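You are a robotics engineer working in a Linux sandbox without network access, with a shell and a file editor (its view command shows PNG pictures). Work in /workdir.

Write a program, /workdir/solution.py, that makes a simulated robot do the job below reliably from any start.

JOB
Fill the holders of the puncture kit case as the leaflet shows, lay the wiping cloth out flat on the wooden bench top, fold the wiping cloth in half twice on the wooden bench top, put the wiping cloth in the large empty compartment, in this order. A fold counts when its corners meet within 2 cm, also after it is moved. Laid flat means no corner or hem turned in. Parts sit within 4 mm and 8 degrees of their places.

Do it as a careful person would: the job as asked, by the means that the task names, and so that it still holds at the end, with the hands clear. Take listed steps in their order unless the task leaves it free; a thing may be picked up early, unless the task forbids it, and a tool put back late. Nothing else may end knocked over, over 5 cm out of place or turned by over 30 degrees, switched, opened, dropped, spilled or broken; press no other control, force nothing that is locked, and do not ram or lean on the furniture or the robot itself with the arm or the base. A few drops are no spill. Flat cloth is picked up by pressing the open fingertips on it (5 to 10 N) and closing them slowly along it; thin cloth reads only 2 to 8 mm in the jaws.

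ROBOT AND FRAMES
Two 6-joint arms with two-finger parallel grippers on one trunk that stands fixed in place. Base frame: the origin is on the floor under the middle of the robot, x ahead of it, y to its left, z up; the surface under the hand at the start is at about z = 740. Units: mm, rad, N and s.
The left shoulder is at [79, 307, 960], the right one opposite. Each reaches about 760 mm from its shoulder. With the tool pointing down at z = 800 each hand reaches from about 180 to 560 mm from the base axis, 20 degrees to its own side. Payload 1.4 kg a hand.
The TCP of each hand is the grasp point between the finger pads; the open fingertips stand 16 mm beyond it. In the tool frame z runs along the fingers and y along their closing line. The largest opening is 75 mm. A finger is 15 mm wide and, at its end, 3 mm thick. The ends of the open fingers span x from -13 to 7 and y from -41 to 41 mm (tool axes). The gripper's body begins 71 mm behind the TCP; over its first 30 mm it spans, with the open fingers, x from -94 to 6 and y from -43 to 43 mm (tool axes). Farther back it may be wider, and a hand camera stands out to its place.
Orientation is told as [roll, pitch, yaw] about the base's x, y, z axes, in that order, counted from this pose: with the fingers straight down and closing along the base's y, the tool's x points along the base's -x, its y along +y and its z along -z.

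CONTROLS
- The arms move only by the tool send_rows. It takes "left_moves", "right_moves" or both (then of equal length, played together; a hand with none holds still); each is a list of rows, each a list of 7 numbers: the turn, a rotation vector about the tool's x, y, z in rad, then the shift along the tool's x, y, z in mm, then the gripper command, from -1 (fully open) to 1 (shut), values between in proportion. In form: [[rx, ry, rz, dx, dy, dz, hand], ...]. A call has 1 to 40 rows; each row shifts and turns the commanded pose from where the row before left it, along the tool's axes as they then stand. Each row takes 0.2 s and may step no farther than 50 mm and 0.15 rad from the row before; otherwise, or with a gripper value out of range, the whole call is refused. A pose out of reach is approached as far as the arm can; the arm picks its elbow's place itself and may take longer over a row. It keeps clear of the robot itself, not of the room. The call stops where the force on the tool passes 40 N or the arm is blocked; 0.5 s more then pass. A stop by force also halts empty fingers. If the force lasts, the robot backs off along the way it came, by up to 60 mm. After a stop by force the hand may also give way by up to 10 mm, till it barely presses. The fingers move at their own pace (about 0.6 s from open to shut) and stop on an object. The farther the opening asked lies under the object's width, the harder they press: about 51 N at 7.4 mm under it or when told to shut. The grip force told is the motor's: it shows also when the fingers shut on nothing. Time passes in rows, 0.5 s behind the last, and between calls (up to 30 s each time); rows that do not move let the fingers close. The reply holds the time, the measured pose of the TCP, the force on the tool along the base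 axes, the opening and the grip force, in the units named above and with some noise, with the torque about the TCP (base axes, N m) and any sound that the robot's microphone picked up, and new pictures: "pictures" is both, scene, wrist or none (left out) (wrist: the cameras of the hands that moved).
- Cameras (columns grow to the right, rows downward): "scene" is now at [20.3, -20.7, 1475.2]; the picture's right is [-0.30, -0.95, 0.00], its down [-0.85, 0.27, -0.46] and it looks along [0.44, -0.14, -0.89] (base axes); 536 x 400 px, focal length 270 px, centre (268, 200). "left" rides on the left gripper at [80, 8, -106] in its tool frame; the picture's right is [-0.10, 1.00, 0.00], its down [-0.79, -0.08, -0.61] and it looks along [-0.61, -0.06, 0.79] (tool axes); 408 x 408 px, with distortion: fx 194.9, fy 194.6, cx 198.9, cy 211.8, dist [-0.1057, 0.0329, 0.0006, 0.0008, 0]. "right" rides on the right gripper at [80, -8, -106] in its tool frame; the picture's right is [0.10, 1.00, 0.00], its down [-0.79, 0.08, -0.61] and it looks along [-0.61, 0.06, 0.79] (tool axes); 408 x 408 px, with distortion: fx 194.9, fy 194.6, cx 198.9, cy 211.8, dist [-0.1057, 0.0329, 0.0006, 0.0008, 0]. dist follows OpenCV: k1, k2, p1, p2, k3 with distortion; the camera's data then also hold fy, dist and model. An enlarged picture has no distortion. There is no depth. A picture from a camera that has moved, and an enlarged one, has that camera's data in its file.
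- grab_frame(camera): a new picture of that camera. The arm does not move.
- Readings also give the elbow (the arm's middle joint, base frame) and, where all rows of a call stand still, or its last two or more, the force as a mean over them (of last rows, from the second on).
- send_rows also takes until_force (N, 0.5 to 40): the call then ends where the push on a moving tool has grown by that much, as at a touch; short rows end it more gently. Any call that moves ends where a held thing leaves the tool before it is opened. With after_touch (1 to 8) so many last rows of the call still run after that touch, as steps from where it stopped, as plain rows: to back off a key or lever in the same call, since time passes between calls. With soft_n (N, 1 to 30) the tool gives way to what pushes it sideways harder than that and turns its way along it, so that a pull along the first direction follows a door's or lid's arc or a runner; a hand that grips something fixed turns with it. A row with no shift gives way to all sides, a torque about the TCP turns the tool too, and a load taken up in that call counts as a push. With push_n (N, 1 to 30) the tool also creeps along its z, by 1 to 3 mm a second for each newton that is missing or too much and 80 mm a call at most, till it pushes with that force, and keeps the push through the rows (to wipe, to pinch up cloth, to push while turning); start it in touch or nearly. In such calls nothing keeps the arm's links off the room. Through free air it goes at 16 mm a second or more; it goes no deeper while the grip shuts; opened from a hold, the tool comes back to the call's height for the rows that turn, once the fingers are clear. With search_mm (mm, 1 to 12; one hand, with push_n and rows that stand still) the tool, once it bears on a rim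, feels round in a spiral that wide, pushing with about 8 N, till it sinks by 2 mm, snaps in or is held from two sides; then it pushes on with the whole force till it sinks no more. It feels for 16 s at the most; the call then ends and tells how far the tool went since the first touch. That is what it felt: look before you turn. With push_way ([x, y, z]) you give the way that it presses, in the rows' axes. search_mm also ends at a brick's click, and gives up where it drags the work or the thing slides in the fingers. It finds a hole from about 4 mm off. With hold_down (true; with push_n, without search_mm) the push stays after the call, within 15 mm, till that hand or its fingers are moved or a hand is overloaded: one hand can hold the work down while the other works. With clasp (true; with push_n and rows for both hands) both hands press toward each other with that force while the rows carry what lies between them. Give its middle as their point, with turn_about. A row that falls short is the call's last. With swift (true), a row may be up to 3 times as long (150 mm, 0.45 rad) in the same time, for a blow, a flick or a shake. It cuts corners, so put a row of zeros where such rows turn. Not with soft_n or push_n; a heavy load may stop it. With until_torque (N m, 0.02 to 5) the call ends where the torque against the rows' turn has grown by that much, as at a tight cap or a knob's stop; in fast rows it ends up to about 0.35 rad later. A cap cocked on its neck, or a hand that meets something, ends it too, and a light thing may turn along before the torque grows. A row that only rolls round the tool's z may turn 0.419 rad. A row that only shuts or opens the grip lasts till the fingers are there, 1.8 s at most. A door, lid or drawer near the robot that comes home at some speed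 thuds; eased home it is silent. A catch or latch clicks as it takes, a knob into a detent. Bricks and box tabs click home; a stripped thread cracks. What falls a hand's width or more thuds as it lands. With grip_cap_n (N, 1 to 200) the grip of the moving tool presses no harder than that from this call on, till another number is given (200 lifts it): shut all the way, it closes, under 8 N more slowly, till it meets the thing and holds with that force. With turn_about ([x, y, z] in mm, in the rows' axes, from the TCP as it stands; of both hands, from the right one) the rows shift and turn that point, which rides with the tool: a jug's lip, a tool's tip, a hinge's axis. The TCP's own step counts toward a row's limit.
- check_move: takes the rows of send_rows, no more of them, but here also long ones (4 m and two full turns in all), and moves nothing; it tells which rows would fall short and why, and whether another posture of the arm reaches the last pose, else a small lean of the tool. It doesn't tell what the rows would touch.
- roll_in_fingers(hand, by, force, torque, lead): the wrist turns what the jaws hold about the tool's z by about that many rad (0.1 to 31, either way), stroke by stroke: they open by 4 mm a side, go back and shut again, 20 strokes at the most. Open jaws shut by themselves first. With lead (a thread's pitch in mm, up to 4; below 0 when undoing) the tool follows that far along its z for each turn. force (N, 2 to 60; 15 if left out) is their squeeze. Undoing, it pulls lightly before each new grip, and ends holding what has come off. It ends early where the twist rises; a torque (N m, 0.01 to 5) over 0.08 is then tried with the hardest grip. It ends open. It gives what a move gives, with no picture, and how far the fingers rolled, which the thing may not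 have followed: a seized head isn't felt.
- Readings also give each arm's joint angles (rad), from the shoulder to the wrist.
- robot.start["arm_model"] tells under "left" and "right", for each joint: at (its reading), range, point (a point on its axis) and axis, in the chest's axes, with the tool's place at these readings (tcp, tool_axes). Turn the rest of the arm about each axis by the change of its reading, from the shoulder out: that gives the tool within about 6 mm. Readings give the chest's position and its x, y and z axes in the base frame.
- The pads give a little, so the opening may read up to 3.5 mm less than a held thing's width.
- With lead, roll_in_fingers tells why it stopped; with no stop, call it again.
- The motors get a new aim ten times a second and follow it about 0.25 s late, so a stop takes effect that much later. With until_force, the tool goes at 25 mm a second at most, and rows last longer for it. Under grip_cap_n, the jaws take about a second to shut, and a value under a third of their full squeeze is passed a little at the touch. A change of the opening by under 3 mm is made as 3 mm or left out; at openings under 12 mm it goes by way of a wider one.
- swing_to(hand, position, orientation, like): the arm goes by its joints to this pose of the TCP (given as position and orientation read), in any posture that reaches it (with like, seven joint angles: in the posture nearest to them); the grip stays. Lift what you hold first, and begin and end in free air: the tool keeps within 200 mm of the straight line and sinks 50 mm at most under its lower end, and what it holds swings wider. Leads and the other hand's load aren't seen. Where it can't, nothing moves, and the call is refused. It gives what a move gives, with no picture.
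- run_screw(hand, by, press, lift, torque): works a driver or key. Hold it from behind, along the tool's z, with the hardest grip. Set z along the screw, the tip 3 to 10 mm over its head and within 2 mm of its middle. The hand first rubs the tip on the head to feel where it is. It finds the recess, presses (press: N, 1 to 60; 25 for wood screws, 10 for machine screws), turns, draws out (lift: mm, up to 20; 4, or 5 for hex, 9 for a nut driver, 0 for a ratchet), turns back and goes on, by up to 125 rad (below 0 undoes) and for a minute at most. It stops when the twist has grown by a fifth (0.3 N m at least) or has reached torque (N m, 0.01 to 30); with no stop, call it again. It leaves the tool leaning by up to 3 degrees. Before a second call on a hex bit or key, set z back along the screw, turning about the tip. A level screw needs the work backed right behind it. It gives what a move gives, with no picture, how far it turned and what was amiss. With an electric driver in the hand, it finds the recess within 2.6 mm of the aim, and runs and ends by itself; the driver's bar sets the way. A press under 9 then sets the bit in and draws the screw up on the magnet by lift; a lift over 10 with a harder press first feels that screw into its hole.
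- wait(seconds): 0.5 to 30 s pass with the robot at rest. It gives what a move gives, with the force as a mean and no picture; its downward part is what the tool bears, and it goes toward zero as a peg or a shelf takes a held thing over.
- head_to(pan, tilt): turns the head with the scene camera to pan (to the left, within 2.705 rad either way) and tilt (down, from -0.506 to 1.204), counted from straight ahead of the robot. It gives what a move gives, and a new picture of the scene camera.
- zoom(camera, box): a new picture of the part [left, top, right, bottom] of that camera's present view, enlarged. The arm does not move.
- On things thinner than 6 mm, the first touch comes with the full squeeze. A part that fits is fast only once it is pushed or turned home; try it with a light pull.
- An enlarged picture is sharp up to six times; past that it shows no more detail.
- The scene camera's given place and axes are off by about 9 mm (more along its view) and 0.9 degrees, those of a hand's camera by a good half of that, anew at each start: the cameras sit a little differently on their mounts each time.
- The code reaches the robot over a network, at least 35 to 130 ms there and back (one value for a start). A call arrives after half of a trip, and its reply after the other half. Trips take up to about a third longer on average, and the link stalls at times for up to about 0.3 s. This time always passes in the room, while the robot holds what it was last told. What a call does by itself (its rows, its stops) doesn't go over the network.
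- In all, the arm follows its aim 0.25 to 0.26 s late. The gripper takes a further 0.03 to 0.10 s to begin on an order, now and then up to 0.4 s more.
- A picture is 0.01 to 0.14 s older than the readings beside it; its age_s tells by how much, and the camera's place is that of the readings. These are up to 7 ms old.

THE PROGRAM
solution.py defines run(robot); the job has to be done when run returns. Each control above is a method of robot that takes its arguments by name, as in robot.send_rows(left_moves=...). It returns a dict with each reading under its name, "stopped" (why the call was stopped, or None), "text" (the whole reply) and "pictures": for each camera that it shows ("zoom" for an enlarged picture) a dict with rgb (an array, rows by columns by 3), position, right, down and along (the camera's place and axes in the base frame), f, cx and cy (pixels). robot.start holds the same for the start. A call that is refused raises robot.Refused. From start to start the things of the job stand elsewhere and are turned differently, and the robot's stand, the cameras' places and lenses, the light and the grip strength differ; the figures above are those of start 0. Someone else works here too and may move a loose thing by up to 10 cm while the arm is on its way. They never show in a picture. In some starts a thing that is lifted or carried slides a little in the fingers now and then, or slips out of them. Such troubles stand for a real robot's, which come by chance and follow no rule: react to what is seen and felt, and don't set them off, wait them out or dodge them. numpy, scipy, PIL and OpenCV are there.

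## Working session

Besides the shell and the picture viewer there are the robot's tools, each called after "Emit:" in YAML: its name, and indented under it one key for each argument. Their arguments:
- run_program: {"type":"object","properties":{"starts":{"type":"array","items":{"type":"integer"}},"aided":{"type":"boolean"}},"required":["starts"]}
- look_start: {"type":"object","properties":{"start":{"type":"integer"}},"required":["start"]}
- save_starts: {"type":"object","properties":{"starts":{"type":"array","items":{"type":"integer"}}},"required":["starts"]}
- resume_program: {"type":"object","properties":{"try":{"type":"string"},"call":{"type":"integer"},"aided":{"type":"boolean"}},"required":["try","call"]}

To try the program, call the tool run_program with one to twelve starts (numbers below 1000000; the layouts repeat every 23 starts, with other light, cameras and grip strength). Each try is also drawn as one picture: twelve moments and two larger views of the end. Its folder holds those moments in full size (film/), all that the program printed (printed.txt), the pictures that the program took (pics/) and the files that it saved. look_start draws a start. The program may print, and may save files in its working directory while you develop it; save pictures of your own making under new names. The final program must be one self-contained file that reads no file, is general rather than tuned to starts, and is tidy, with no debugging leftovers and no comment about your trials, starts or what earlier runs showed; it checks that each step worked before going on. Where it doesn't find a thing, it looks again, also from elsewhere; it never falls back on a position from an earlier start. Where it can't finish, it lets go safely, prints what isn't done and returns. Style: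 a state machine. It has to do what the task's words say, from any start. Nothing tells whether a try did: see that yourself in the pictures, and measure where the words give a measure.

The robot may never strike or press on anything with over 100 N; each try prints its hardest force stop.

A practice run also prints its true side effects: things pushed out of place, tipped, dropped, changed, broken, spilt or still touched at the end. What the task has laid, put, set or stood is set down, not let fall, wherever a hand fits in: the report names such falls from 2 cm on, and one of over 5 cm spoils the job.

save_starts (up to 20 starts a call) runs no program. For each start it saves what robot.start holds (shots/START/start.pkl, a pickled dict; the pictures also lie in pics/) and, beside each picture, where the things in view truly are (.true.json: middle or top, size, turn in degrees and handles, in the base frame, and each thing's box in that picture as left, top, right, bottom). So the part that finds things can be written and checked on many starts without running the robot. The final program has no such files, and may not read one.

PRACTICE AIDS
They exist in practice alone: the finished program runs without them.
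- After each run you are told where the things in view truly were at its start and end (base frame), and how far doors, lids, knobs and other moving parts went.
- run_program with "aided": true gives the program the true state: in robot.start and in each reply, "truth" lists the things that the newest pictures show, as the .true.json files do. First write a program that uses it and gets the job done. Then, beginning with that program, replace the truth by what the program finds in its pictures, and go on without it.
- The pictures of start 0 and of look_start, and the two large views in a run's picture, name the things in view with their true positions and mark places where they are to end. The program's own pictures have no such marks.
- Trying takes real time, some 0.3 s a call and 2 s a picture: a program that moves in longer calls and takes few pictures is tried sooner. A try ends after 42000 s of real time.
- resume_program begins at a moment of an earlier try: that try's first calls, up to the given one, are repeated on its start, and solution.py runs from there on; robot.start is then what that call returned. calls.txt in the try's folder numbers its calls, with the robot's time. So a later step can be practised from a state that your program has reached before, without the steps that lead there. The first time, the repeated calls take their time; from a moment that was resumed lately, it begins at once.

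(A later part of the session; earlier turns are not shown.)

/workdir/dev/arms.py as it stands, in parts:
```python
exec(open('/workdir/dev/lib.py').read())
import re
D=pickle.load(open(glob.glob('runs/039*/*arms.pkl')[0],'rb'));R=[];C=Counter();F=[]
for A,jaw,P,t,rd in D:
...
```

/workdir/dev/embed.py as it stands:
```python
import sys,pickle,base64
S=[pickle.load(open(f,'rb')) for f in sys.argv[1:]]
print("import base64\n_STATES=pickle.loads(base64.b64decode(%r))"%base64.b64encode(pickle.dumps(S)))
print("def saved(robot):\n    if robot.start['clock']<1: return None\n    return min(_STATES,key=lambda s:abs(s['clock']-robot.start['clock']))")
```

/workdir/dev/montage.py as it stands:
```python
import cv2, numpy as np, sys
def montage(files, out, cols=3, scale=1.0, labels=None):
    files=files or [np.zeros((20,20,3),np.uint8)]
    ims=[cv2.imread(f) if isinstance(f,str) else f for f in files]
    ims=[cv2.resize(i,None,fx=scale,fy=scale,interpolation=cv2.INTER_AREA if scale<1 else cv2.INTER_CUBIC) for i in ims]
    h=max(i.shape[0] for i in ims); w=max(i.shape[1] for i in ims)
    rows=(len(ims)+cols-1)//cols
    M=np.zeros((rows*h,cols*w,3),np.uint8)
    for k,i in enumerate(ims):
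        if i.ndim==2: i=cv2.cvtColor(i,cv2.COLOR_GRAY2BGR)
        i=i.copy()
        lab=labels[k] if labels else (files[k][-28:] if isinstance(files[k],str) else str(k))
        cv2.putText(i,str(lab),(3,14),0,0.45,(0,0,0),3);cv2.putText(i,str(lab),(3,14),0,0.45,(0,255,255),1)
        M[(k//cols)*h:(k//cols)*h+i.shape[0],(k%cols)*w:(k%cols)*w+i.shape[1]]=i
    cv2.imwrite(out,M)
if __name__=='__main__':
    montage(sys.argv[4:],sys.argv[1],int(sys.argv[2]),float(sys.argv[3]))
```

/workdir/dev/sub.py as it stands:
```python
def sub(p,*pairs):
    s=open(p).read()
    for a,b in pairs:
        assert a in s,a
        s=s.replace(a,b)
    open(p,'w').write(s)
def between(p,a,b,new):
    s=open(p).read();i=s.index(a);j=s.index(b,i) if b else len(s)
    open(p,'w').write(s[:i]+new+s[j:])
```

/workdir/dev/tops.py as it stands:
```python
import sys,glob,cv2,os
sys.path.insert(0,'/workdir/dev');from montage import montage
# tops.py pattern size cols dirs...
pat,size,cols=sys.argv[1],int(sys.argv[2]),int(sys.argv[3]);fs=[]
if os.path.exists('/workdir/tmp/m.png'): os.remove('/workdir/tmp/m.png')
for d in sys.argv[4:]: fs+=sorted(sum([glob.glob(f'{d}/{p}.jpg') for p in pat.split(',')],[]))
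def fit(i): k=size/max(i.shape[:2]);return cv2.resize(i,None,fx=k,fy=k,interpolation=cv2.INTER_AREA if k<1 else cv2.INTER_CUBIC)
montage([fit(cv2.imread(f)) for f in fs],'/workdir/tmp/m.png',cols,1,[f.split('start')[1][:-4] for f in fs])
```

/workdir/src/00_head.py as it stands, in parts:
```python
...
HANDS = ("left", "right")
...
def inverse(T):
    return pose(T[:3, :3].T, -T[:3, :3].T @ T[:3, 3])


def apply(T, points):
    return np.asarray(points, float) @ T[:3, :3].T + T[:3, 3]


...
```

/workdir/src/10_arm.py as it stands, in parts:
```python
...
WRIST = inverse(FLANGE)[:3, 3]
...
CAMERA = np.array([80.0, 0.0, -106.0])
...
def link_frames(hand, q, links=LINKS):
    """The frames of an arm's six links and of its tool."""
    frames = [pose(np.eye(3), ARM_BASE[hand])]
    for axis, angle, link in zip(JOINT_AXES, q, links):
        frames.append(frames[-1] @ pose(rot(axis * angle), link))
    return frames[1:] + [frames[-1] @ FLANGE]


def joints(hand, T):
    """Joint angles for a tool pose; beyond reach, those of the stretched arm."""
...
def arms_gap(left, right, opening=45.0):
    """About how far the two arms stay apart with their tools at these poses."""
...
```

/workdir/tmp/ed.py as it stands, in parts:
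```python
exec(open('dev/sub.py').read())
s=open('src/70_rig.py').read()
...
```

```bash
cd /workdir && cat > tmp/a.py <<'E'
exec(open('/workdir/dev/lib.py').read())
D=pickle.load(open(glob.glob('runs/039*/*arms.pkl')[0],'rb'))
for A,jaw,P,t,rd in D:
    if t: print(len(A), round(float(jaw)), np.round(P['left'],2), np.round(P['right'],2), round(arms_gap(rd['left'],rd['right'],jaw)), t[:110].replace('\n',' '))
E
python3 tmp/a.py | head -20; cat src/70_rig.py; sed -n '/^def hand_balls/,$p' src/10_arm.py
```

```text
17 2 [-1.79 -0.18 -0.  ] [ 1.36  0.17 -0.  ] 43 stopped in row 12 (left hand): the arm was blocked (arm near the other arm); the commanded pose is now the mea
17 45 [-0.89  0.23  0.05] [ 2.25 -0.31  0.  ] 23 stopped in row 16 (left hand): the arm was blocked (arm near the other arm); the commanded pose is now the mea
17 45 [-2.27  0.38 -0.  ] [ 0.87 -0.33  0.2 ] 48 stopped in row 13 (left hand): the arm was blocked (arm near the other arm); the commanded pose is now the mea
17 45 [-2.56 -0.24 -0.  ] [0.58 0.07 0.1 ] 32 stopped in row 15 (left hand): the arm was blocked (arm near the other arm); the commanded pose is now the mea
17 2 [-2.42 -0.23 -0.  ] [ 0.72  0.22 -0.  ] 21 stopped in row 17 (left hand): the arm was blocked (arm near the other arm); the commanded pose is now the mea
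17 45 [ 0.93 -0.23  0.04] [0.93 0.04 0.  ] 38 stopped in row 14 (left hand): the arm was blocked (arm near the other arm); the commanded pose is now the mea
17 2 [-1.15 -0.26  0.36] [ 1.99  0.52 -0.  ] 43 stopped in row 14 (left hand): the arm was blocked (arm near the other arm); the commanded pose is now the mea
17 2 [-1.23  0.09 -0.13] [ 1.91 -0.38 -0.29] 41 stopped in row 13 (left hand): the arm was blocked (arm near the other arm); the commanded pose is now the mea
17 45 [-0.88  0.2  -0.  ] [ 2.27 -0.18  0.  ] 25 stopped in row 16 (left hand): the arm was blocked (arm near the other arm); the commanded pose is now the mea
17 45 [-1.03 -0.16  0.  ] [ 2.11  0.48 -0.  ] 39 stopped in row 14 (left hand): the arm was blocked (arm near the other arm); the commanded pose is now the mea
17 45 [-1.46 -0.35  0.  ] [1.68 0.28 0.01] 36 stopped in row 15 (left hand): the arm was blocked (arm near the other arm); the commanded pose is now the mea
17 2 [-1.46  0.14 -0.  ] [ 1.68 -0.02 -0.  ] 29 stopped in row 16 (left hand): the arm was blocked (arm near the other arm); the commanded pose is now the mea
17 2 [-1.35  0.04  0.  ] [ 1.79 -0.06 -0.1 ] 51 stopped in row 10 (left hand): the arm was blocked (arm near the other arm); the commanded pose is now the mea
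17 2 [-1.32  0.13  0.  ] [ 1.82 -0.04 -0.  ] 21 stopped in row 17 (left hand): the arm was blocked (arm near the other arm); the commanded pose is now the mea
17 2 [-0.91  0.11 -0.  ] [ 2.23 -0.24  0.  ] 33 stopped in row 15 (left hand): the arm was blocked (arm near the other arm); the commanded pose is now the mea

# ----------------------------------------------------------------------------- the robot

GIVE = 2.0  # mm that a hand yields to a newton


class Setback(Exception):
    """A step did not come out as it should."""


def other(hand):
    return "right" if hand == "left" else "left"


class Rig:
    """The robot's controls in terms of true poses."""

    def __init__(self, robot):
        self.robot = robot
        self.last = robot.start
        self.aim = {hand: self.reading(hand) for hand in HANDS}
        self.astray = dict.fromkeys(HANDS, False)
        self.jaws = {hand: min(self.width(hand), 75.0) for hand in HANDS}
        self.whole = {camera: View(self._frame(camera)) for camera in ("scene", *HANDS)}
        self.calibration = Calibration({hand: inverse(self.reading(hand)) @ self.whole[hand].told for hand in HANDS})

    # Readings

    def reading(self, hand):
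        turn = Rotation.from_euler("xyz", self.last[hand + "_orientation"]).as_matrix()
        return pose(turn @ DOWN, self.last[hand + "_position"])

    def at(self, hand):
        return self.calibration.tool(hand, self.reading(hand))

    def width(self, hand):
        return self.last[hand + "_grip_width"]

    def force(self, hand):
        return np.array(self.last[hand + "_wrist_force"])

    def margin(self, hand, T, room=0.0):
        """The joints' margin at a pose, and so many mm farther from the shoulder."""
        reading = self.calibration.reading_for(hand, T)
        beyond = shifted(reading, rot(EZ * bearing(hand, T[:3, 3])) @ EX * room)
        return min(reach_margin(hand, reading), reach_margin(hand, beyond))

    # Pictures

    def _frame(self, camera):
        return self.robot.grab_frame(camera=camera)["pictures"][camera]

    def _view(self, camera, picture):
        view = View(picture)
        view.pose = self.calibration.camera(camera, view.told)
        if camera == "scene":
            view.hide([DECK] + [solid for hand in HANDS for solid in self._arm_solids(hand)])
        else:
            tool = view.pose @ inverse(self.calibration.mount(camera))
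            view.hide([apply(tool, s) for s in finger_solids(self.width(camera)) + [PALM]],
                      int(1 + 1.5 * view.scale_at(tool[:3, 3])))
        return view

    def _arm_solids(self, hand):
        frames = link_frames(hand, joints(hand, self.reading(hand)))
        ball = 55 * np.r_[circle(1, 0, 8), circle(0.7, 0.7, 8), circle(0.7, -0.7, 8)]
        tool = self.at(hand)
        spine = [f[:3, 3] for f in frames[1:5]] + [apply(tool, [-44, 0, -110])]
        camera = apply(tool, self.calibration.mount(hand)[:3, 3])
        return ([np.r_[ball + a, ball + b] for a, b in zip(spine, spine[1:])]
                + [apply(tool, s) for s in finger_solids(self.width(hand)) + [PALM]]
                + [np.r_[ball * 0.35 + camera, ball * 0.35 + spine[-1]]])

    def look(self, camera):
        self.whole[camera] = self._view(camera, self._frame(camera))
        return self.whole[camera]

    def turn_head(self, pan, tilt):
        self.robot.head_to(pan=float(pan), tilt=float(tilt))
        return self.look("scene")

    def zoom(self, camera, box):
        picture = self.robot.zoom(camera=camera, box=[int(round(b)) for b in box])["pictures"]["zoom"]
        return self._view(camera, picture)

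    def zoom_on(self, points, margin, camera="scene"):
        """An enlarged picture of some points and so many mm around them."""
        view = copy(self.whole[camera])
        told = view.told if camera == "scene" else self.reading(camera) @ self.calibration.mounts[camera]
        view.pose = self.calibration.camera(camera, told)
        ring = circle(margin, 0, 8) @ view.pose[:3, :3].T
        pixels = view.project(np.reshape(points, (-1, 1, 3)) + ring).reshape(-1, 2)
        low = np.clip(pixels.min(0), 0, view.size - 30)
        return self.zoom(camera, np.r_[low, np.clip(pixels.max(0), low + 30, view.size)])

    # Moves

    def _rows(self, hand, start, end, count):
        turn = rotvec(start[:3, :3].T @ end[:3, :3]) / count
        shift = start[:3, :3].T @ (end[:3, 3] - start[:3, 3]) / count
        return [[*turn, *(rot(-turn * k) @ shift), 1 - self.jaws[hand] / 37.5] for k in range(count)]

    def send(self, rows, loaded=False, **options):
        """Play rows for one or both hands; gives why they were stopped, or None.

        The commanded poses are kept track of, and set right by the readings unless a load
        holds the hands off them.
        """
        for first in range(0, max(map(len, rows.values())), 40):
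            batch = {hand: [[float(x) for x in row] for row in own[first:first + 40]]
                     for hand, own in rows.items()}
            self.last = self.robot.send_rows(**{h + "_moves": r for h, r in batch.items()}, **options)
            stopped = self.last["stopped"] or next(
                (f"{key}: {why}" for key, why in self.last.items() if "out of reach" in key), None)
            for hand, own in batch.items():
                for row in own:
                    self.aim[hand] = stepped(self.aim[hand], row[:6])
                lag = step_between(self.aim[hand], self.reading(hand))
                trace("lag", hand, lag * [57, 57, 57, 1, 1, 1], self.force(hand), list(options), stopped, level=2)
                self.astray[hand] = np.linalg.norm(lag[3:]) > 7 or np.linalg.norm(lag[:3]) > 0.04
                if stopped or "push_n" in options:
                    self.aim[hand] = self.reading(hand)
                    if not stopped:
                        way = np.array(options["push_way"]) * GIVE * options["push_n"]
                        self.aim[hand] = stepped(self.aim[hand], np.r_[0, 0, 0, way])
                elif not loaded:
                    self.aim[hand] = stepped(self.aim[hand], lag * (1.0 if self.astray[hand] else 0.25))
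            if stopped:
                break
        return stopped

    def move(self, paths, speed=150.0, rest=0, **options):
        """Take hands through equally long lists of poses, at so many mm a second."""
        aims = {hand: [self.aim[hand]] + [self.calibration.reading_for(hand, T) for T in path]
                for hand, path in paths.items()}
        rows = {hand: [] for hand in paths}
        for k in range(len(next(iter(paths.values())))):
            steps = np.array([step_between(a[k], a[k + 1]) for a in aims.values()])
            count = int(np.ceil(max(np.linalg.norm(steps[:, 3:], axis=1).max() / (0.2 * speed),
                                    np.linalg.norm(steps[:, :3], axis=1).max() / 0.145, 1)))
            for hand, a in aims.items():
                rows[hand] += self._rows(hand, a[k], a[k + 1], count)
        for hand in rows:
            rows[hand] += self.still(hand, rest)
        return self.send(rows, **options)

    def go(self, paths, speed=150.0, rest=0, loaded=False):
        """As move, for a way that has to be free."""
        stopped = self.move(paths, speed, rest, loaded=loaded)
        if not stopped and not loaded and any(self.astray[hand] for hand in paths):
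            stopped = self.move({hand: path[-1:] for hand, path in paths.items()}, speed, rest)
        if stopped:
            raise Setback(f"a move was stopped: {stopped}")

    def ease(self, hand, target, tolerance, step=50.0):
        """Work the soft arm onto a nearby pose, correcting its aim by the readings.

        It sinks by a step at most at a time, and only while it is about over the pose.
        """
        for _ in range(16):
            over = self.above(hand, target, max(self.at(hand)[2, 3] - target[2, 3], 0))
            goal = self.calibration.reading_for(hand, shifted(target, EX * (over - target)[0, 3]))
            now = self.reading(hand)
            turn, way = step_between(now, goal)[:3], goal[:3, 3] - now[:3, 3]
            aside = np.linalg.norm(np.r_[way[:2], turn * [25, 25, 50]])
            trace("ease", way, aside, level=2)
            if aside < tolerance and abs(way[2]) < 0.8 + tolerance:
                return
            way[2] = max(way[2], -step * min(tolerance / aside, 1) ** 2)
            count = int(np.linalg.norm(np.r_[way / 10, turn / 0.1])) + 1
            aim = shifted(stepped(self.aim[hand], np.r_[turn, 0, 0, 0]), way)
            stopped = self.send({hand: self._rows(hand, self.aim[hand], aim, count) + self.still(hand, 1)}, loaded=True)
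            if stopped or np.linalg.norm(self.aim[hand][:3, 3] - self.reading(hand)[:3, 3]) > 10:
                return

    def still(self, hand, count):
        return [[0.0] * 6 + [1 - self.jaws[hand] / 37.5]] * count

    def set_jaws(self, hand, opening, rows=1, **options):
        """Bring the fingers to an opening, evenly over so many rows."""
        widths = np.linspace(min(self.width(hand), 75.0), opening, rows + 1)[1:]
        self.jaws[hand] = opening
        return self.send({hand: [[0.0] * 6 + [min(1 - w / 37.5, 1.0)] for w in widths]}, **options)

    def work_jaws(self, opening, targets, **options):
        """Open or shut the fingers slowly while the hands go to poses."""
        for _ in range(4):
            starts = {hand: min(self.width(hand), 75.0) for hand in targets}
            count = max(int(abs(opening - start) / 4.5) or 1 for start in starts.values())
            rows = {}
            for hand, target in targets.items():
                self.jaws[hand] = opening
                steps = self._rows(hand, self.aim[hand], self.calibration.reading_for(hand, target), count)
                widths = np.linspace(starts[hand], opening, count + 1)[1:]
                rows[hand] = [step[:6] + [1 - width / 37.5] for step, width in zip(steps, widths)]
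            if not self.send(rows, loaded=True, **options):
                break

    def route(self, hand, target, height, start=None):
        """Poses that lead up to a height, across it by the joints, and down to a target."""
        start = self.at(hand) if start is None else start
        ends = [self.raised(hand, T, height) for T in (start, target)]
        first, last = (joints(hand, self.leaned(hand, self.off_deck(hand, T), 0.05)) for T in ends)
        path = [start, self.off_deck(hand, start, self.width(hand), 10.0), ends[0]]
        for q in np.linspace(first, last, int(np.abs(last - first).max() / 0.5) + 2):
            T = link_frames(hand, q)[-1]
            T[2, 3] = max(T[2, 3], min(ends[0][2, 3], ends[1][2, 3]))
            path.append(self.leaned(hand, self.off_deck(hand, T), 0.03))
        path += [ends[1], target]
        return [T for before, T in zip(path, path[1:-1])
                if min(np.abs(T - before).max(), np.abs(T - target).max()) > 3] + [target]

    def off_deck(self, hand, T, opening=75.0, room=15.0):
        """T moved ahead until the hand keeps that far from the deck."""
        reading = self.calibration.reading_for(hand, T)
        ahead = next(x for x in range(0, 900, 3) if deck_margin(shifted(reading, EX * x), opening) >= room)
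        return shifted(T, EX * ahead)

    def above(self, hand, T, rise):
        """The pose so many mm over T, or a little ahead of that where the deck is in the way."""
        return self.off_deck(hand, shifted(T, EZ * rise), max(self.jaws[hand], self.width(hand)), min(5 + rise / 2, 12))

    def leaned(self, hand, T, margin=0.12):
        """T leaning outward as far as the arm's joints need for that margin."""
        across = rot(EZ * bearing(hand, T[:3, 3])) @ EY
        for lean in np.arange(0, 0.65, 0.1):
            leaning = pose(rot(-across * lean) @ T[:3, :3], T[:3, 3])
            if joint_margin(hand, self.calibration.reading_for(hand, leaning)) > margin:
                return leaning
        return T

    def raised(self, hand, T, height):
        """T lifted to a height, as the arm can take it there."""
        if T[2, 3] >= height:
            return T
        margin = min(0.12, joint_margin(hand, self.calibration.reading_for(hand, T)))
        leaning = self.leaned(hand, self.above(hand, T, height - T[2, 3]), margin)
        return self.above(hand, pose(leaning[:3, :3], T[:3, 3]), height - T[2, 3])

    def travel(self, hand, target, height=870.0, speed=200.0, rest=0):
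        self.go({hand: self.route(hand, target, height)}, speed, rest)

    def park(self, *hands):
        for hand in hands:
            if np.linalg.norm(self.at(hand)[:3, 3] - PARKED[hand][:3, 3]) > 50:
                self.travel(hand, PARKED[hand], 900.0, 240.0)

def hand_balls(T, opening):
    side = HAND_BALLS[:, :3] + HAND_BALLS[:, 4:] * EY * opening / 2
    return apply(T, [side, side * [1, -1, 1]])


def deck_margin(T, opening=75.0):
    """About how many mm a hand may come nearer to the deck and the arms' bases on it."""
    x, _, z = hand_balls(T, opening).T
    beyond = np.array([x - 162, np.abs(z - 825.5) - 33.5])
    gaps = np.hypot(*np.maximum(beyond, 0)) + np.minimum(beyond.max(0), 0) - HAND_BALLS[:, 3:4]
    return min(gaps.min(), np.linalg.norm((np.abs(apply(T, WRIST)) - ARM_BASE["left"])[:2]) - 115)


def arms_gap(left, right, opening=45.0):
    """About how far the two arms stay apart with their tools at these poses."""
    toward = heading(left[:3, 3] - right[:3, 3])
    turn, rise = np.mgrid[-1.2:1.3:0.2, -0.9:1:0.15].reshape(2, -1)
    normals = np.array([np.cos(toward + turn) * np.cos(rise), np.sin(toward + turn) * np.cos(rise), np.sin(rise)])
    gaps, spines = 0, []
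    for hand, T in zip(HANDS, (left, right)):
        gaps = gaps + (SIDE[hand] * hand_balls(T, opening) @ normals - HAND_BALLS[:, 3:4]).min((0, 1))
        knots = [f[:3, 3] for f in link_frames(hand, joints(hand, T))[2:5]] + [apply(T, CAMERA)]
        spines.append(np.linspace(knots[:-1], knots[1:], 6).reshape(-1, 3))
    return min(gaps.max(), np.linalg.norm(spines[0][:, None] - spines[1], axis=-1).min() - 90)


def reach_margin(hand, T):
    """How far the joints are from their limits, or the hand from the deck; negative if out of reach."""
    return min(joint_margin(hand, T), deck_margin(T) / 100)


def pressing(hand, T, force, aside=0.0):
    """The pose to aim at so that the soft arm, held up at T, presses down with that force, and aside with another."""
    q = joints(hand, T)
    frames = link_frames(hand, q)
    torques = [f[:3, :3] @ axis @ np.cross(apply(T, TIPS) - f[:3, 3], aside - EZ * force)
               for f, axis in zip(frames, JOINT_AXES)]
    return link_frames(hand, q + torques / JOINT_STIFFNESS)[-1] @ inverse(frames[-1]) @ T


def bearing(hand, point):
    return heading(np.asarray(point)[:2] - ARM_BASE[hand][:2])


def tool_pose(point, yaw, tilt=0.0, toward=None):
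    """Fingers down and turned by yaw, then tilted so that they point toward a heading."""
    lean = rot(rot(EZ * (yaw if toward is None else toward)) @ EY * -tilt)
    return pose(lean @ rot(EZ * yaw) @ DOWN, point)


def tips_pose(point, yaw, tilt, sway=0.0):
    """The lowest edge of the shut fingertips at a point; sway leans them along their closing line."""
    R = rot(rot(EZ * yaw) @ EX * sway) @ tool_pose(point, yaw, tilt)[:3, :3]
    return pose(R, point - R @ TIPS + EZ * 5.5 * abs(R[2, 0]))


def finger_solids(opening):
    return [(solid + EY * opening / 2) * [1, side, 1] for solid in FINGER for side in (-1, 1)]


def hand_clearance(T, opening, points):
    """About how far some points stay from a gripper and its camera, up to 30 mm."""
    local = apply(inverse(T), points)
    x, y, z = local.T
    half = np.maximum(opening / 2 + np.interp(z, (-68, -17, 16), (32, 10.5, 3.2)), 50 * (z < -62))
    back = np.interp(z, (-66, -60, -17, 16), (-94, -74, -38, -4))
    body = np.max([np.abs(y) - half, x - 7, 0.7 * (back - x), z - 16], 0)
    return np.minimum(body, np.linalg.norm(local - CAMERA + EZ * 12, axis=1) - 28).min(initial=30)


PARKED = {hand: tool_pose([270, 320 * side, 1130], 0.1 * side, 0.6) for hand, side in SIDE.items()}
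```

```bash
cd /workdir && sed -n '1,/^def hand_balls/p' src/10_arm.py; cat > tmp/a.py <<'E'
exec(open('/workdir/dev/lib.py').read())
D=pickle.load(open(glob.glob('runs/039*/*arms.pkl')[0],'rb'))
def sp(rd):
    S=[]
    for hand in HANDS:
        T=rd[hand]
        knots=[f[:3,3] for f in link_frames(hand,joints(hand,T))[2:6]]+[apply(T,CAMERA)]
        S.append(np.linspace(knots[:-1],knots[1:],11).transpose(1,0,2).reshape(-1,3))
    d=np.linalg.norm(S[0][:,None]-S[1],axis=-1);i,j=np.unravel_index(d.argmin(),d.shape)
    return round(d.min()),int(i),int(j),round(np.linalg.norm(apply(rd['left'],WRIST)-apply(rd['right'],WRIST)))
print([sp(rd) for A,jaw,P,t,rd in D if t])
print(sorted([sp(rd) for A,jaw,P,t,rd in D if not t],key=lambda r:r[3])[:15])
T=D[0][4]['left'];print([np.round(apply(inverse(T),f[:3,3])) for f in link_frames('left',joints('left',T))])
E
python3 tmp/a.py
```

```text
# ----------------------------------------------------------------------------- the arms

DOWN = np.diag([-1.0, 1.0, -1.0])
SIDE = {"left": 1, "right": -1}
ARM_BASE = {hand: np.array([60.0, 300.0 * side, 960.0]) for hand, side in SIDE.items()}
LINKS = np.array([[0, 0, 0], [20, 0, 0], [0, 0, 264], [245, 0, 60], [74, 0, 0], [0, 0, 0]], float)
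JOINT_AXES = (EZ, EY, EY, EY, EZ, EX)
FLANGE = pose(rot(EY * np.pi / 2), [166.3, 0, -44])
WRIST = inverse(FLANGE)[:3, 3]
JOINT_RANGE = np.array([[-2.5, 2.5], [-1.53, 2.05], [-1.12, 1.48],
                        [-1.53, 1.53], [-1.53, 1.53], [-2.05, 2.05]])
JOINT_STIFFNESS = np.array([80, 80, 80, 12, 10, 10]) * 1000.0
DECK = np.array([[x, y, 890.0] for x in (-70, 158) for y in (-415, 415)])  # carries the arms
CAMERA = np.array([80.0, 0.0, -106.0])
FINGERTIP = np.array([7.0, 1.7, 15.5])  # in the tool frame, y counted from the pad
TIPS = np.array([1.5, 0.0, 16.0])  # between the ends of the fingers
FINGER = [np.array([[7, 0, 16], [7, 3.2, 16], [-4, 0, 16], [-4, 3.2, 16],
                    [6, 0, -17], [6, 10.5, -17], [-38, 0, -17], [-38, 10.5, -17]], float),
          np.array([[6, 0, -17], [6, 10.5, -17], [-38, 0, -17], [-38, 10.5, -17],
                    [6, 0, -68], [6, 32, -68], [-80, 0, -68], [-80, 32, -68]], float)]
PALM = np.array([[x, y, z] for x in (-94, 6) for y in (-50, 50) for z in (-62, -125)], float)
# One side of the wrist, the camera and a finger: middle, radius, whether it moves with the finger
HAND_BALLS = np.concatenate([np.linspace(*ends, 7) for ends in (
    ([-44, 0, -130, 40, 0], [-44, 0, -200, 50, 0]), ([-62, 0, -165, 8, 0], [-79, 32, -87, 8, 0]),
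    ([49, 24, -102, 5, 0], [93, 14, -122, 5, 0]), ([0, -3, 16, 5, 1], [1, 20, -60, 5, 1]),
    ([-11, -1, -13, 10, 1], [-87, 15, -65, 10, 1]))])


def link_frames(hand, q, links=LINKS):
    """The frames of an arm's six links and of its tool."""
    frames = [pose(np.eye(3), ARM_BASE[hand])]
    for axis, angle, link in zip(JOINT_AXES, q, links):
        frames.append(frames[-1] @ pose(rot(axis * angle), link))
    return frames[1:] + [frames[-1] @ FLANGE]


def joints(hand, T):
    """Joint angles for a tool pose; beyond reach, those of the stretched arm."""
    wrist = apply(T, WRIST) - ARM_BASE[hand]
    swing = heading(wrist)
    axes = rot(-EZ * swing) @ T[:3, :3]
    yaw, pitch = np.arcsin(np.clip(axes[1, 2], -1, 1)), np.arctan2(-axes[2, 2], axes[0, 2])
    if pitch < -np.pi / 2:
        pitch += 2 * np.pi
    out = np.hypot(wrist[0], wrist[1]) - 74 * np.cos(pitch) - 20
    up = wrist[2] + 74 * np.sin(pitch)
    upper, fore = 264.0, np.hypot(245, 60)
    bend = np.arccos(np.clip((out ** 2 + up ** 2 - upper ** 2 - fore ** 2) / (2 * upper * fore), -1, 1))
    shoulder = np.arctan2(out, up) - np.arctan2(fore * np.sin(bend), upper + fore * np.cos(bend))
    elbow = bend + np.arctan2(60, 245) - np.pi / 2
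    rest = (rot(EY * pitch) @ rot(EZ * yaw)).T @ axes
    return np.array([swing, shoulder, elbow, pitch - shoulder - elbow, yaw,
                     np.arctan2(rest[2, 1], rest[1, 1])])


def joint_margin(hand, T):
    q = joints(hand, T)
    return min((q - JOINT_RANGE[:, 0]).min(), (JOINT_RANGE[:, 1] - q).min())


def hand_balls(T, opening):
[(152, 18, 21, 154), (144, 21, 16, 148), (155, 16, 10, 182), (143, 19, 21, 143), (138, 18, 21, 139), (128, 43, 21, 253), (162, 10, 7, 190), (161, 21, 19, 162), (140, 21, 19, 140), (167, 10, 13, 178), (143, 10, 17, 158), (149, 21, 21, 149), (163, 21, 21, 163), (139, 21, 19, 139), (141, 21, 18, 142)]
[(132, 21, 20, 132), (138, 21, 21, 138), (137, 10, 10, 140), (141, 21, 19, 141), (142, 21, 18, 144), (136, 21, 14, 145), (149, 21, 21, 149), (149, 21, 20, 149), (151, 21, 20, 151), (151, 21, 19, 152), (149, 13, 10, 153), (153, 21, 20, 153), (148, 21, 14, 156), (156, 21, 20, 156), (157, 21, 19, 158)]
[array([ 230.,  -42., -248.]), array([ 213.,  -39., -238.]), array([  72.,  -38., -461.]), array([ -45.,   -6., -240.]), array([ -44.,    0., -166.]), array([ -44.,    0., -166.]), array([0., 0., 0.])]
```

```bash
cd /workdir && cat > tmp/s.py <<'E'
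exec(open('dev/sub.py').read())
sub('src/10_arm.py',
("""        knots = [f[:3, 3] for f in link_frames(hand, joints(hand, T))[2:5]] + [apply(T, CAMERA)]
        spines.append(np.linspace(knots[:-1], knots[1:], 6).reshape(-1, 3))
    return min(gaps.max(), np.linalg.norm(spines[0][:, None] - spines[1], axis=-1).min() - 90)
""","""        knots = [f[:3, 3] for f in link_frames(hand, joints(hand, T))[2:5]]
        spines.append(np.r_[np.linspace(knots[:-1], knots[1:], 6).reshape(-1, 3), [apply(T, CAMERA)]])
    radii = np.r_[np.full(12, 77), 40]
    return min(gaps.max(), (np.linalg.norm(spines[0][:, None] - spines[1], axis=-1) - radii - radii[:, None]).min())
"""))
E
python3 tmp/s.py; cat > tmp/a.py <<'E'
exec(open('/workdir/dev/lib.py').read())
D=pickle.load(open(glob.glob('runs/039*/*arms.pkl')[0],'rb'))
print([round(arms_gap(*rd.values(),jaw)) for A,jaw,P,t,rd in D if t])
print(sorted([round(arms_gap(*rd.values(),jaw)) for A,jaw,P,t,rd in D if not t])[:30])
E
python3 tmp/a.py; cat dev/e6.py; cat dev/debug.py; cat src/50_cloth.py
```

```text
[-2, -10, 1, -11, -16, 11, 9, 7, -14, 13, -11, -5, 9, -15, -13]
[-22, -18, -17, -16, -15, -13, -12, -8, -6, -6, -6, -5, -5, -5, -3, -3, -3, -2, -1, -1, 2, 2, 3, 4, 4, 5, 6, 6, 6, 6]
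def main(robot):
    st=saved(robot) if 'saved' in globals() else None
    x=X(robot,st);rig,b,cal=x.rig,x.b,x.cal
    V.update(VARIANT(robot));trace('V',V)
    if not st:
        rig.park(*HANDS);b.find_case()
        b.sight_case('scene',rig.zoom_on(apply(cal.case(),[-90,0,0]),110))
        for h in HANDS: b.calibrate(h);rig.park(h)
        t=thing('puncture kit case')[0]
        x.off=cal.case()@inverse(pose(rot(EZ*np.radians(t['yaw']+90)),[*t['centre'][:2],740]))
    _DBG['off']=x.off;rig.look('scene');t=thing('puncture parts board')[0]
    w=ClothWork(rig,x.off@pose(rot(EZ*np.radians(t['yaw']+90)),t['centre']));x.yc=w.y
    if not st: b.slide_case([400,w.y-380-abs(cal.case()[1,0])*150])
    stage=V.get('stage',0)
    if stage<1:
      for k in range(V.get('tries',5)):
        x.save('s0')
        try:
            if w.spread(): break
        except Setback as e:
            trace('SETBACK',e)
            for h in HANDS:
                if w.hands.holds(h): w.hands.let_go(h,at_height(apply(rig.at(h),TIPS),746),-EX)
      else: return
    V['fold']=1
    if stage<2: x.save('s1');w.fold_once();rig.park(*HANDS)
    if stage<3: x.save('s2');w.fold_twice();rig.park(*HANDS)
    x.save('s3');w.stow();b.refind_case('right');v=rig.look('right');trace_cloth(ClothMap(v,apply(cal.case(),[95,0,0])))

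import pickle, time, json
np.set_printoptions(precision=2, suppress=True, linewidth=200, legacy='1.25')
_T0 = time.time()
_DBG = {'n': 0, 'clock': 0, 'truth': None, 'pics': 0}
def trace(*a, level=1):
    print(('  ~' if level == 2 else '') + '[%d %.0fs]' % (_DBG['n'], _DBG['clock']), *[round(float(x), 2) if isinstance(x, (float, np.floating)) else x for x in a])
def dump(name, obj):
    pickle.dump(obj, open('%04d_%s.pkl' % (_DBG['n'], name), 'wb'))
def snap(name, rgb):
    cv2.imwrite('%04d_%s.jpg' % (_DBG['n'], name), np.ascontiguousarray(np.clip(rgb, 0, 255).astype(np.uint8)[..., ::-1]))
def thing(n):
    return [t for t in _DBG['truth'] or [] if t['name'] == n]
def true_cloth(tag=''):
    c = thing('wiping cloth')
    if c:
        trace('TRUE cloth', tag, np.array(c[0]['own_corners']).astype(int).tolist(), c[0]['lies_open'], c[0]['top_z'], {k: v for k, v in c[0].items() if k not in ('name', 'centre', 'corners', 'own_corners', 'lies_open', 'top_z')} or '')
        return np.array(c[0]['own_corners'])
class Spy:
    def __init__(s, robot):
        s._r = robot; s.start = robot.start; s.Refused = robot.Refused; _DBG['truth'] = robot.start.get('truth')
    def __getattr__(s, k):
        f = getattr(s._r, k)
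        def g(**a):
            r = f(**a); _DBG['n'] += 1; _DBG['clock'] = r.get('clock', _DBG['clock'])
            if r.get('truth'):
                new = {t['name'] for t in r['truth']}
                _DBG['truth'] = r['truth'] + [t for t in _DBG['truth'] or [] if t['name'] not in new]
            odd = {q: str(v)[:200] for q, v in r.items() if not (q.startswith(('left_', 'right_', 'chest', 'head pan')) or 'joints allow' in q or 'so far' in q or q in ('text', 'clock', 'truth', 'pictures', 'arm_model') or v is None)}
            if odd and k not in ('check_move', 'zoom', 'grab_frame', 'head_to'): trace('NOTE', k, odd.get('stopped', odd))
            return r
        return g
V={}
def _tc():
    c=thing('wiping cloth')
    return apply(_DBG.get('off',np.eye(4)),c[0]['own_corners']) if c else None
def true_near(p):
    k=_tc()
    return '' if k is None else (k-p)[np.linalg.norm(k-p,axis=1).argmin()].astype(int)
def trace_cloth(m):
    k=_tc();c=thing('wiping cloth')
    trace('CLOTH',m.area//1000,'u',round(m.unevenness,1),'' if k is None else '%.2f top %d '%(c[0]['lies_open'],c[0]['top_z']-740)+('|'.join('%d %d %d'%tuple(p) for p in k-[0,0,740]) if m.area>66000 or V.get('fold') else ''))
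    snap('top',m.rgb[::-1,::-1][110:-110,110:-110])
    v=m.view;dump('v',(v.rgb.astype(np.uint8),v.pose,v.focal,v.centre,c,_DBG.get('off')))
def trace_map(m,p):
    im=m.rgb.copy();q=(p-m.grid[0,0]).astype(int);cv2.circle(im,(int(q[1]),int(q[0])),3,(0,255,0),1);snap('map',im[::-1,::-1])
def trace_hand(rig,h):
    if V.get('pics'): snap('hand',rig.zoom(h,[120,140,280,300]).rgb)
def trace_hang(rig):
    if _tc() is None: return
    rig.robot.grab_frame(camera='right')
    trace('HELD',[(h,rig.width(h),true_near(apply(rig.at(h),TIPS)).tolist()) for h in HANDS if rig.jaws[h]==0])
def trace_fit(tag,v,kind,T):
    dump(tag,(v.rgb.astype(np.uint8),v.pose,v.focal,v.centre,v.clear>0,kind.name,T))
def trace_case(v,T):
    dump('case',(v.rgb.astype(np.uint8),v.pose,v.focal,v.centre,v.clear>0,T))
def true_part(kind,k):
    c=thing('puncture kit case')
    if not c: return ''
    C=pose(rot(EZ*np.radians(c[0]['yaw']+90)),[*c[0]['centre'][:2],740])
    return min([(np.round(apply(inverse(C),t['centre'])-kind.seats[k][:3,3],0).astype(int).tolist(),t['tilt'],int(t['yaw']-c[0]['yaw'])) for t in thing(kind.name)],key=lambda a:np.linalg.norm(a[0]),default='')
def trace_seat(f,tag,case,target):
    if not V.get('seat'): return
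    rig,h=f.rig,f.grasp.hand;k,n=f.holder;T=rig.at(h)@f.grasp.hold;keep=f.part.pose;f.part.pose=T
    v=rig.zoom_on(apply(T,k.corners),45,h);C=f._see_case(v,case);f.part.pose=keep
    s=k.seats[n][:3,3];trace('PH',k.name[-3:],tag,'read',np.round(apply(inverse(case),T[:3,3])-s,1),'cam',np.round(apply(inverse(C),T[:3,3])-s,1),'true',true_part(k,n)[:2])


# ----------------------------------------------------------------------------- the cloth

CLOTH_SIDE = 276.0


def cloth_mask(rgb, seen, pitch, least=0.19):
    """The red cloth with its white stripes and its sheen, in a top view."""
    redness, warmth = hues(rgb)
    red = morph((redness > least + 0.8 * np.maximum(warmth, 0.1)) & seen, cv2.MORPH_OPEN, 1)
    if not red.any():
        return red
    red &= rgb[..., 0] > 0.3 * np.median(rgb[red, 0])
    sheen = (redness > 0.08 + 1.1 * np.abs(warmth)) & (rgb[..., 0] > 0.8 * np.median(rgb[red, 0]))
    red |= sheen & seen & morph(red, cv2.MORPH_DILATE, 16 / pitch)
    return ndimage.binary_fill_holes(morph(red, cv2.MORPH_CLOSE, 9 / pitch))


def spot_cloth(view):
    """The points of the bench that the cloth covers in a wide view, or None."""
    pitch = 4.0
    grid = level_grid((500, -100), 720, pitch, BENCH_Z)
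    pixels = view.project(grid)
    seen = view.shows(pixels) & (np.abs(grid[..., 0] - 500) < 400)
    mask = morph(cloth_mask(sample(view.rgb, pixels), seen, pitch, 0.09), cv2.MORPH_CLOSE, 16 / pitch)
    mask = largest(morph(mask, cv2.MORPH_OPEN, 24 / pitch))
    return grid[mask] if mask.sum() * pitch ** 2 > 6000 else None


class Hem:
    """The stretch of the cloth's outline from one corner to another, anticlockwise."""

    def __init__(self, cloth, first, last):
        count = len(cloth.outline)
        self.points = cloth.outline[(first + np.arange((last - first) % count + 1)) % count]
        self.ends = self.points[[0, -1]]
        self.middle = self.ends.mean(0)
        self.length = np.linalg.norm(self.ends[1] - self.ends[0])
        self.along = unit(self.ends[1] - self.ends[0])
        self.outward = np.cross(self.along, EZ)
        self.sag = np.abs((self.points - self.middle) @ self.outward).max()
        self.turns = cloth.turns[[first, last]]

    @property
    def flaws(self):
        """About zero for a whole, straight hem between sharp corners."""
        return (abs(self.length - CLOTH_SIDE + 4) / 30 + self.sag / 20
                + np.maximum(1.35 - self.turns, 0).sum() * 1.5)

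    @property
    def line(self):
        """The straight line through its middle stretch, as (a, b, c) with a x + b y + c = 0."""
        parts = np.array_split(self.points, 8)
        first, last = (at_height(np.concatenate(part).mean(0), 1) for part in (parts[1:4], parts[4:7]))
        return np.cross(first, last)

    def end_for(self, hand):
        return self.ends[(self.ends[:, 1] * SIDE[hand]).argmax()]


class ClothMap:
    """The cloth as seen from above, on a grid of millimetres."""

    def __init__(self, view, centre, half=300, z=BENCH_Z + 2):
        self.view = view
        self.grid = level_grid(np.round(centre[:2]), half, 1.0, z)
        pixels = view.project(self.grid)
        self.seen = view.shows(pixels)
        self.rgb = sample(view.smooth, pixels)
        self.red = cloth_mask(self.rgb, self.seen, 1.0)
        self.mask = largest(self.red)
        self.points = self.grid[self.mask]
        self.area = len(self.points)

    @cached_property
    def outline(self):
        """Points a millimetre apart, anticlockwise."""
        cells = cv2.findContours(self.mask.astype(np.uint8), cv2.RETR_EXTERNAL, cv2.CHAIN_APPROX_NONE)[0][0][:, 0]
        ring = ndimage.gaussian_filter1d(self.grid[cells[:, 1], cells[:, 0]], 1.5, axis=0, mode="wrap")
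        run = np.r_[0, np.cumsum(np.linalg.norm(np.diff(ring, axis=0), axis=1))]
        return np.stack([np.interp(np.arange(run[-1]), run, ring[:, k]) for k in range(3)], 1)

    @cached_property
    def turns(self):
        ahead = np.roll(self.outline, -22, axis=0) - self.outline
        return wrap(heading(ahead.T) - heading(np.roll(ahead, 22, axis=0).T))

    @cached_property
    def corners(self):
        """Places along the outline where it turns sharply."""
        highest = ndimage.maximum_filter1d(self.turns, 51, mode="wrap")
        return np.nonzero((self.turns == highest) & (self.turns > 0.5))[0]

    @cached_property
    def depth(self):
        """How far each cell lies inside the outline; negative outside."""
        return ndimage.distance_transform_edt(self.mask) - ndimage.distance_transform_edt(~self.mask)

    def depth_at(self, points):
        return sample(self.depth.astype(np.float32), (points - self.grid[0, 0])[..., 1::-1])

    def hold_near(self, point, outward, depth):
        """The nearest place for a fingertip that has so much cloth ahead of it and some on all sides."""
        near = self.points[np.linalg.norm(self.points - point, axis=1) < depth + 50]
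        lack = np.maximum(16 - self.depth_at(near), 0) + np.maximum(-self.depth_at(near + outward * depth), 0)
        return near[(np.linalg.norm(near - point, axis=1) + 5 * lack).argmin()]

    def hems(self):
        return [Hem(self, first, last) for first in self.corners for last in self.corners if first != last]

    @cached_property
    def sides(self):
        """The four sides of a roughly rectangular outline."""
        yaw = np.radians(cv2.minAreaRect(self.outline[:, :2].astype(np.float32))[2])
        tips = [(self.outline @ (rot(EZ * (yaw + np.pi * (0.25 + k / 2))) @ EX)).argmax() for k in range(5)]
        return [Hem(self, first, last) for first, last in zip(tips, tips[1:])]

    def side_facing(self, direction):
        return max(self.sides, key=lambda side: side.outward @ direction)

    @property
    def unevenness(self):
        """Under one where the cloth lies flat with no corner or hem turned in."""
        return max((1 - self.area / CLOTH_SIDE ** 2) / 0.045,
                   *((CLOTH_SIDE - side.length) / 18 for side in self.sides),
                   *(side.sag / 9 for side in self.sides),
                   *((1.5 - side.turns[0]) / 0.42 for side in self.sides))

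    def midline(self, across):
        """The ends of the line that halves the cloth, with its halves lying in that direction."""
        first = self.sides.index(self.side_facing(across))
        lines = [side.line for side in (self.sides * 3)[first:first + 5]]
        corners = [np.cross(a, b) for a, b in zip(lines, lines[1:])]
        corners = np.array([at_height(c / c[2], self.grid[0, 0, 2]) for c in corners])
        return corners.reshape(2, 2, 3).mean(1)

    def shift_in(self, view, point, radius):
        """How far a point appears shifted in another view, judged by the outline around it; None if that is not there."""
        local = ClothMap(view, point, radius + 15, self.grid[0, 0, 2])
        edge = (local.red ^ morph(local.red, cv2.MORPH_ERODE, 1)) & ndimage.binary_erosion(local.seen, iterations=6)
        edge = local.grid[edge & (np.linalg.norm(local.grid - point, axis=-1) < radius)]
        if len(edge) < 20:
            return None
        edge = edge[::len(edge) // 200 + 1]
        shifts = level_grid((0, 0), 20, 2.0, 0.0).reshape(-1, 3)
        misses = np.minimum(np.abs(self.depth_at(edge[None] - shifts[:, None]) - 1), 5.0).mean(1)
        fit = np.r_[shifts[(misses + 0.05 * np.linalg.norm(shifts, axis=1)).argmin(), :2], 0, 0]
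        modes = np.array(np.broadcast_arrays(EX, EY, np.cross(EZ, edge - point), edge - point))
        prior = np.diag(np.array([5, 5, 0.02, 0.03]) ** -2.0) * len(edge) / 4
        for _ in range(8):
            moved = edge - np.tensordot(fit, modes, 1)
            errors = self.depth_at(moved) - 1
            inward = sum(np.outer(self.depth_at(moved + 6 * e) - self.depth_at(moved - 6 * e), e) / 12 for e in (EX, EY))
            slopes, weights = (modes * inward).sum(-1), 1 / (1 + (errors / 2) ** 2)
            fit += np.linalg.solve(slopes * weights @ slopes.T + prior, slopes * weights @ errors - prior @ fit)
        trace("shift_in", fit * [1, 1, 57, 100], np.median(np.abs(errors)))
        return at_height(fit, 0) if np.median(np.abs(errors)) < 3 else None
```

```bash
cd /workdir && cat dev/x.py dev/c.sh; python3 dev/embed.py runs/024_start2/*_s1.pkl > tmp/st.py; echo "def VARIANT(r): return dict(stage=1,pics=1)" > tmp/v.py; dev/build.sh dev/x.py tmp/st.py tmp/v.py dev/e6.py
```

```text
# experiment helpers (aided)
class X:
    def __init__(s,robot,state=None):
        s.robot=Spy(robot)
        if state: s.robot.start=s.robot.wait(seconds=0.5)
        s.rig=Rig(s.robot);s.b=Bench(s.rig);s.cal=s.rig.calibration
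        if state:
            s.cal.__dict__.update(state['cal']);s.off=state['off'];s.yc=state['yc'];s.rig.jaws=state['jaws'];_DBG['n']+=state['n']
    def save(s,tag):
        dump(tag,dict(cal=s.cal.__dict__,off=s.off,yc=s.yc,jaws=s.rig.jaws,n=_DBG['n'],clock=_DBG['clock'],pos=s.rig.last['left_position']))
    def setup(s):
        rig,b,cal=s.rig,s.b,s.cal
        rig.park(*HANDS);b.find_case()
        b.sight_case('scene',rig.zoom_on(apply(cal.case(),[-90,0,0]),110))
        for h in HANDS: b.calibrate(h);rig.park(h)
        C=cal.case();t=thing('puncture kit case')[0]
        s.off=C@inverse(pose(rot(EZ*np.radians(t['yaw']+90)),[*t['centre'][:2],740]))
        bd=thing('puncture parts board')[0]['centre']
        s.yc=min(0,bd[1]-110-180)
        h='right';sg=np.sign(C[1,1]);p=apply(C,[-22,-98*sg,23]);yaw=heading(C[:3,0]*sg)
        for tl in np.arange(0.0,0.8,0.05):
            T=tool_pose(p,yaw,tl)
            if min(rig.margin(h,shifted(T,EZ*30)),rig.margin(h,shifted(T,-EY*440)))>0.15: break
        rig.jaws[h]=14;rig.travel(h,shifted(T,EZ*30));rig.go({h:[T]},60);rig.set_jaws(h,0);trace('wall',rig.width(h))
        d=EY*(s.yc-380-C[1,3]-abs(C[1,0])*150)
        rig.go({h:[shifted(T,d)]},80,loaded=True);trace('wall',rig.width(h),rig.force(h));rig.set_jaws(h,14);rig.park(h)
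        b.find_case();trace('slid',d,cal.case()[:3,3]-C[:3,3],np.degrees(heading(cal.case()[:3,0])-heading(C[:3,0])))
    def look(s,tag,c=None,r=240):
        v=s.rig.zoom_on(np.array([400,s.yc,740]) if c is None else c,r);snap(tag,v.rgb)
        dump('v',(v.rgb.astype(np.uint8),v.pose,v.focal,v.centre,thing('wiping cloth'),s.off))
        k=true_cloth(tag);return None if k is None else apply(s.off,k)
    def lean(s,h,p,yaw,least=0.0,up=40):
        for tl in np.arange(least,1.1,0.05):
            T=tool_pose(p,yaw,tl)
            if min(s.rig.margin(h,T),s.rig.margin(h,shifted(T,EZ*up)))>0.04: break
        return shifted(T,p-apply(T,[1.5,0,16])+EZ*5.5*abs(np.sin(tl)))
    def pinch(s,h,p,yaw,opening=36,least=0.0,push=7,lift=15,pic=True):
        rig=s.rig;T=s.lean(h,np.array([p[0],p[1],741.]),yaw,least)
        rig.jaws[h]=opening;rig.travel(h,shifted(T,EZ*40),800);rig.go({h:[shifted(T,EZ*6)]},80)
        rows=rig.still(h,5)+[[0.]*6+[1-w/37.5] for w in np.linspace(opening,0,9)[1:]]
        rig.jaws[h]=0;st=rig.send({h:rows},push_n=push,push_way=[float(x) for x in -T[2,:3]])
        trace('pinch',h,st,rig.width(h),rig.at(h)[:3,3]-T[:3,3],rig.force(h))
        rig.go({h:[shifted(T,EZ*lift)]},60);trace(' lifted',rig.width(h))
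        if pic: snap('hand',rig.zoom(h,[130,150,270,290]).rgb)
        return T
def run(robot):
    try: main(robot)
    except Exception as e:
        import traceback;print('CRASH',repr(e),[(f.name,f.lineno) for f in traceback.extract_tb(e.__traceback__)])
    finally: print(' '*2500)
#!/bin/bash
cd /workdir; for d in "$@"; do echo "== $d"; grep "${G:-CLOTH\|SETBACK\|CRASH\|NOTE\|] V}" $d/printed.txt | sed 's/^\[\([0-9]*\) [0-9]*s\]/\1/; s/CLOTH //' | uniq -f1 | cut -c1-${W:-150}; done
```

Emit:
resume_program:
  try: "024_start2"
  call: 147
  aided: true

```text
start 2: the program ran to its end; ended at 358 s after 78 calls; force stops 0; side effects: none; picture: runs/040_start2/film.png
truly, at the start (base frame, mm): puncture kit case middle [339.0, -52.0, 751.0], turned -91.0 degrees; tyre lever middle [395.0, 105.0, 755.0], turned -90.0 degrees; tyre lever middle [330.0, 153.0, 755.0], turned -90.0 degrees; gas cartridge middle [330.0, 197.0, 760.0], turned -90.0 degrees; gas cartridge middle [284.0, 100.0, 760.0], turned -61.0 degrees; patch tin middle [349.0, 258.0, 760.0], turned -45.0 degrees; spoke key middle [248.0, 238.0, 757.0], turned 10.0 degrees; glue bottle middle [182.0, 129.0, 775.0], turned -170.0 degrees; wiping cloth middle [555.0, 296.0, 757.0], its own corners [[578.0, 324.0, 744.0], [626.0, 273.0, 741.0], [494.0, 244.0, 741.0], [462.0, 387.0, 739.0]], 27% lying open; wooden bench top top [540.0, -250.0, 740.0], turned -90.0 degrees; large empty compartment top [435.0, -54.0, 744.0], turned -91.0 degrees; puncture parts board middle [270.0, 175.0, 746.0], turned -90.0 degrees
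truly, at the end (base frame, mm): puncture kit case middle [396.0, -471.0, 751.0], turned -92.0 degrees; tyre lever middle [395.0, 105.0, 755.0], turned -90.0 degrees; tyre lever middle [330.0, 153.0, 755.0], turned -90.0 degrees; gas cartridge middle [330.0, 197.0, 760.0], turned -90.0 degrees; gas cartridge middle [284.0, 100.0, 760.0], turned -61.0 degrees; patch tin middle [349.0, 258.0, 760.0], turned -45.0 degrees; spoke key middle [248.0, 238.0, 757.0], turned 10.0 degrees; glue bottle middle [182.0, 129.0, 775.0], turned -170.0 degrees; wiping cloth middle [481.0, -437.0, 758.0], its own corners [[571.0, -419.0, 745.0], [561.0, -503.0, 745.0], [543.0, -367.0, 770.0], [390.0, -316.0, 753.0]], 36% lying open; wooden bench top top [540.0, -250.0, 740.0], turned -90.0 degrees; large empty compartment top [492.0, -475.0, 744.0], turned -92.0 degrees; puncture parts board middle [270.0, 175.0, 746.0], turned -90.0 degrees; teal club shirt middle [648.0, -752.0, 775.0], its own corners (two of the hem, then the upper outer ends) [[708.0, -727.0, 741.0], [658.0, -774.0, 741.0], [543.0, -741.0, 741.0], [624.0, -712.0, 741.0]], the middle of its top edge [633.0, -730.0, 817.0], 17% lying open
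```

```bash
cd /workdir && G='^\[\|CRASH' dev/c.sh runs/040*; python3 dev/tops.py '*top,*hand' 250 7 runs/040*
```

```text
== runs/040_start2
151 V {'stage': 1, 'pics': 1}
155 74 u 1.0 0.98 top 11 244 45 1|509 41 1|500 -231 3|239 -225 1
160 shift_in [-1.25  2.82 -0.21 -2.28] 0.75
161 shift_in [ 1.51 -3.56  0.39 -2.39] 0.81
165 pressed left [-4.67  0.38 -3.7 ]
165 pressed right [-5.34 -0.39 -2.75]
166 pinch left -1.58 0.08 2.0 [-1.4  -0.13 -3.95]
166 pinch right 1.56 0.08 2.1 [-2.39  0.29 -3.17]
167 WIDTH [2.0, 2.1]
172 HELD [('left', 2.0, [18, 3, -117]), ('right', 2.1, [-14, -1, -117])]
182 39 u 10.8 0.51 top 22 455 62 4|459 50 8|220 -85 1|217 -75 1
186 shift_in [-3.71  2.46 -0.14 -0.61] 1.48
187 shift_in [-3.32  3.07  0.5  -1.24] 1.16
191 pressed left [-6.31  7.35 -4.37]
191 pressed right [-1.81 -3.66 -4.09]
192 pinch left -1.05 0.4 1.9 [-3.86  6.66 -4.35]
192 pinch right -1.05 -0.48 2.1 [-1.51 -2.05 -4.23]
193 WIDTH [1.9, 2.1]
198 HELD [('left', 1.9, [0, -11, -118]), ('right', 2.0, [-4, 18, -153])]
208 21 u 15.8 0.29 top 33 377 -29 6|417 -123 1|415 -73 1|363 -31 10
211 shift_in [-1.49  1.28  0.17  0.86] 1.46
214 pressed right [-0.34  0.32 -1.01]
215 pinch right 0.11 0.0 2.6 [-1.23  2.03 -1.04]
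216 WIDTH [2.5]
224 sight right 0.99 4.7 [-1.22  0.71 -0.09 -0.5  -0.64 -1.7 ]
225 23 u 15.4 0.36 top 48 572 -418 5|562 -502 5|545 -366 30|392 -314 13
```

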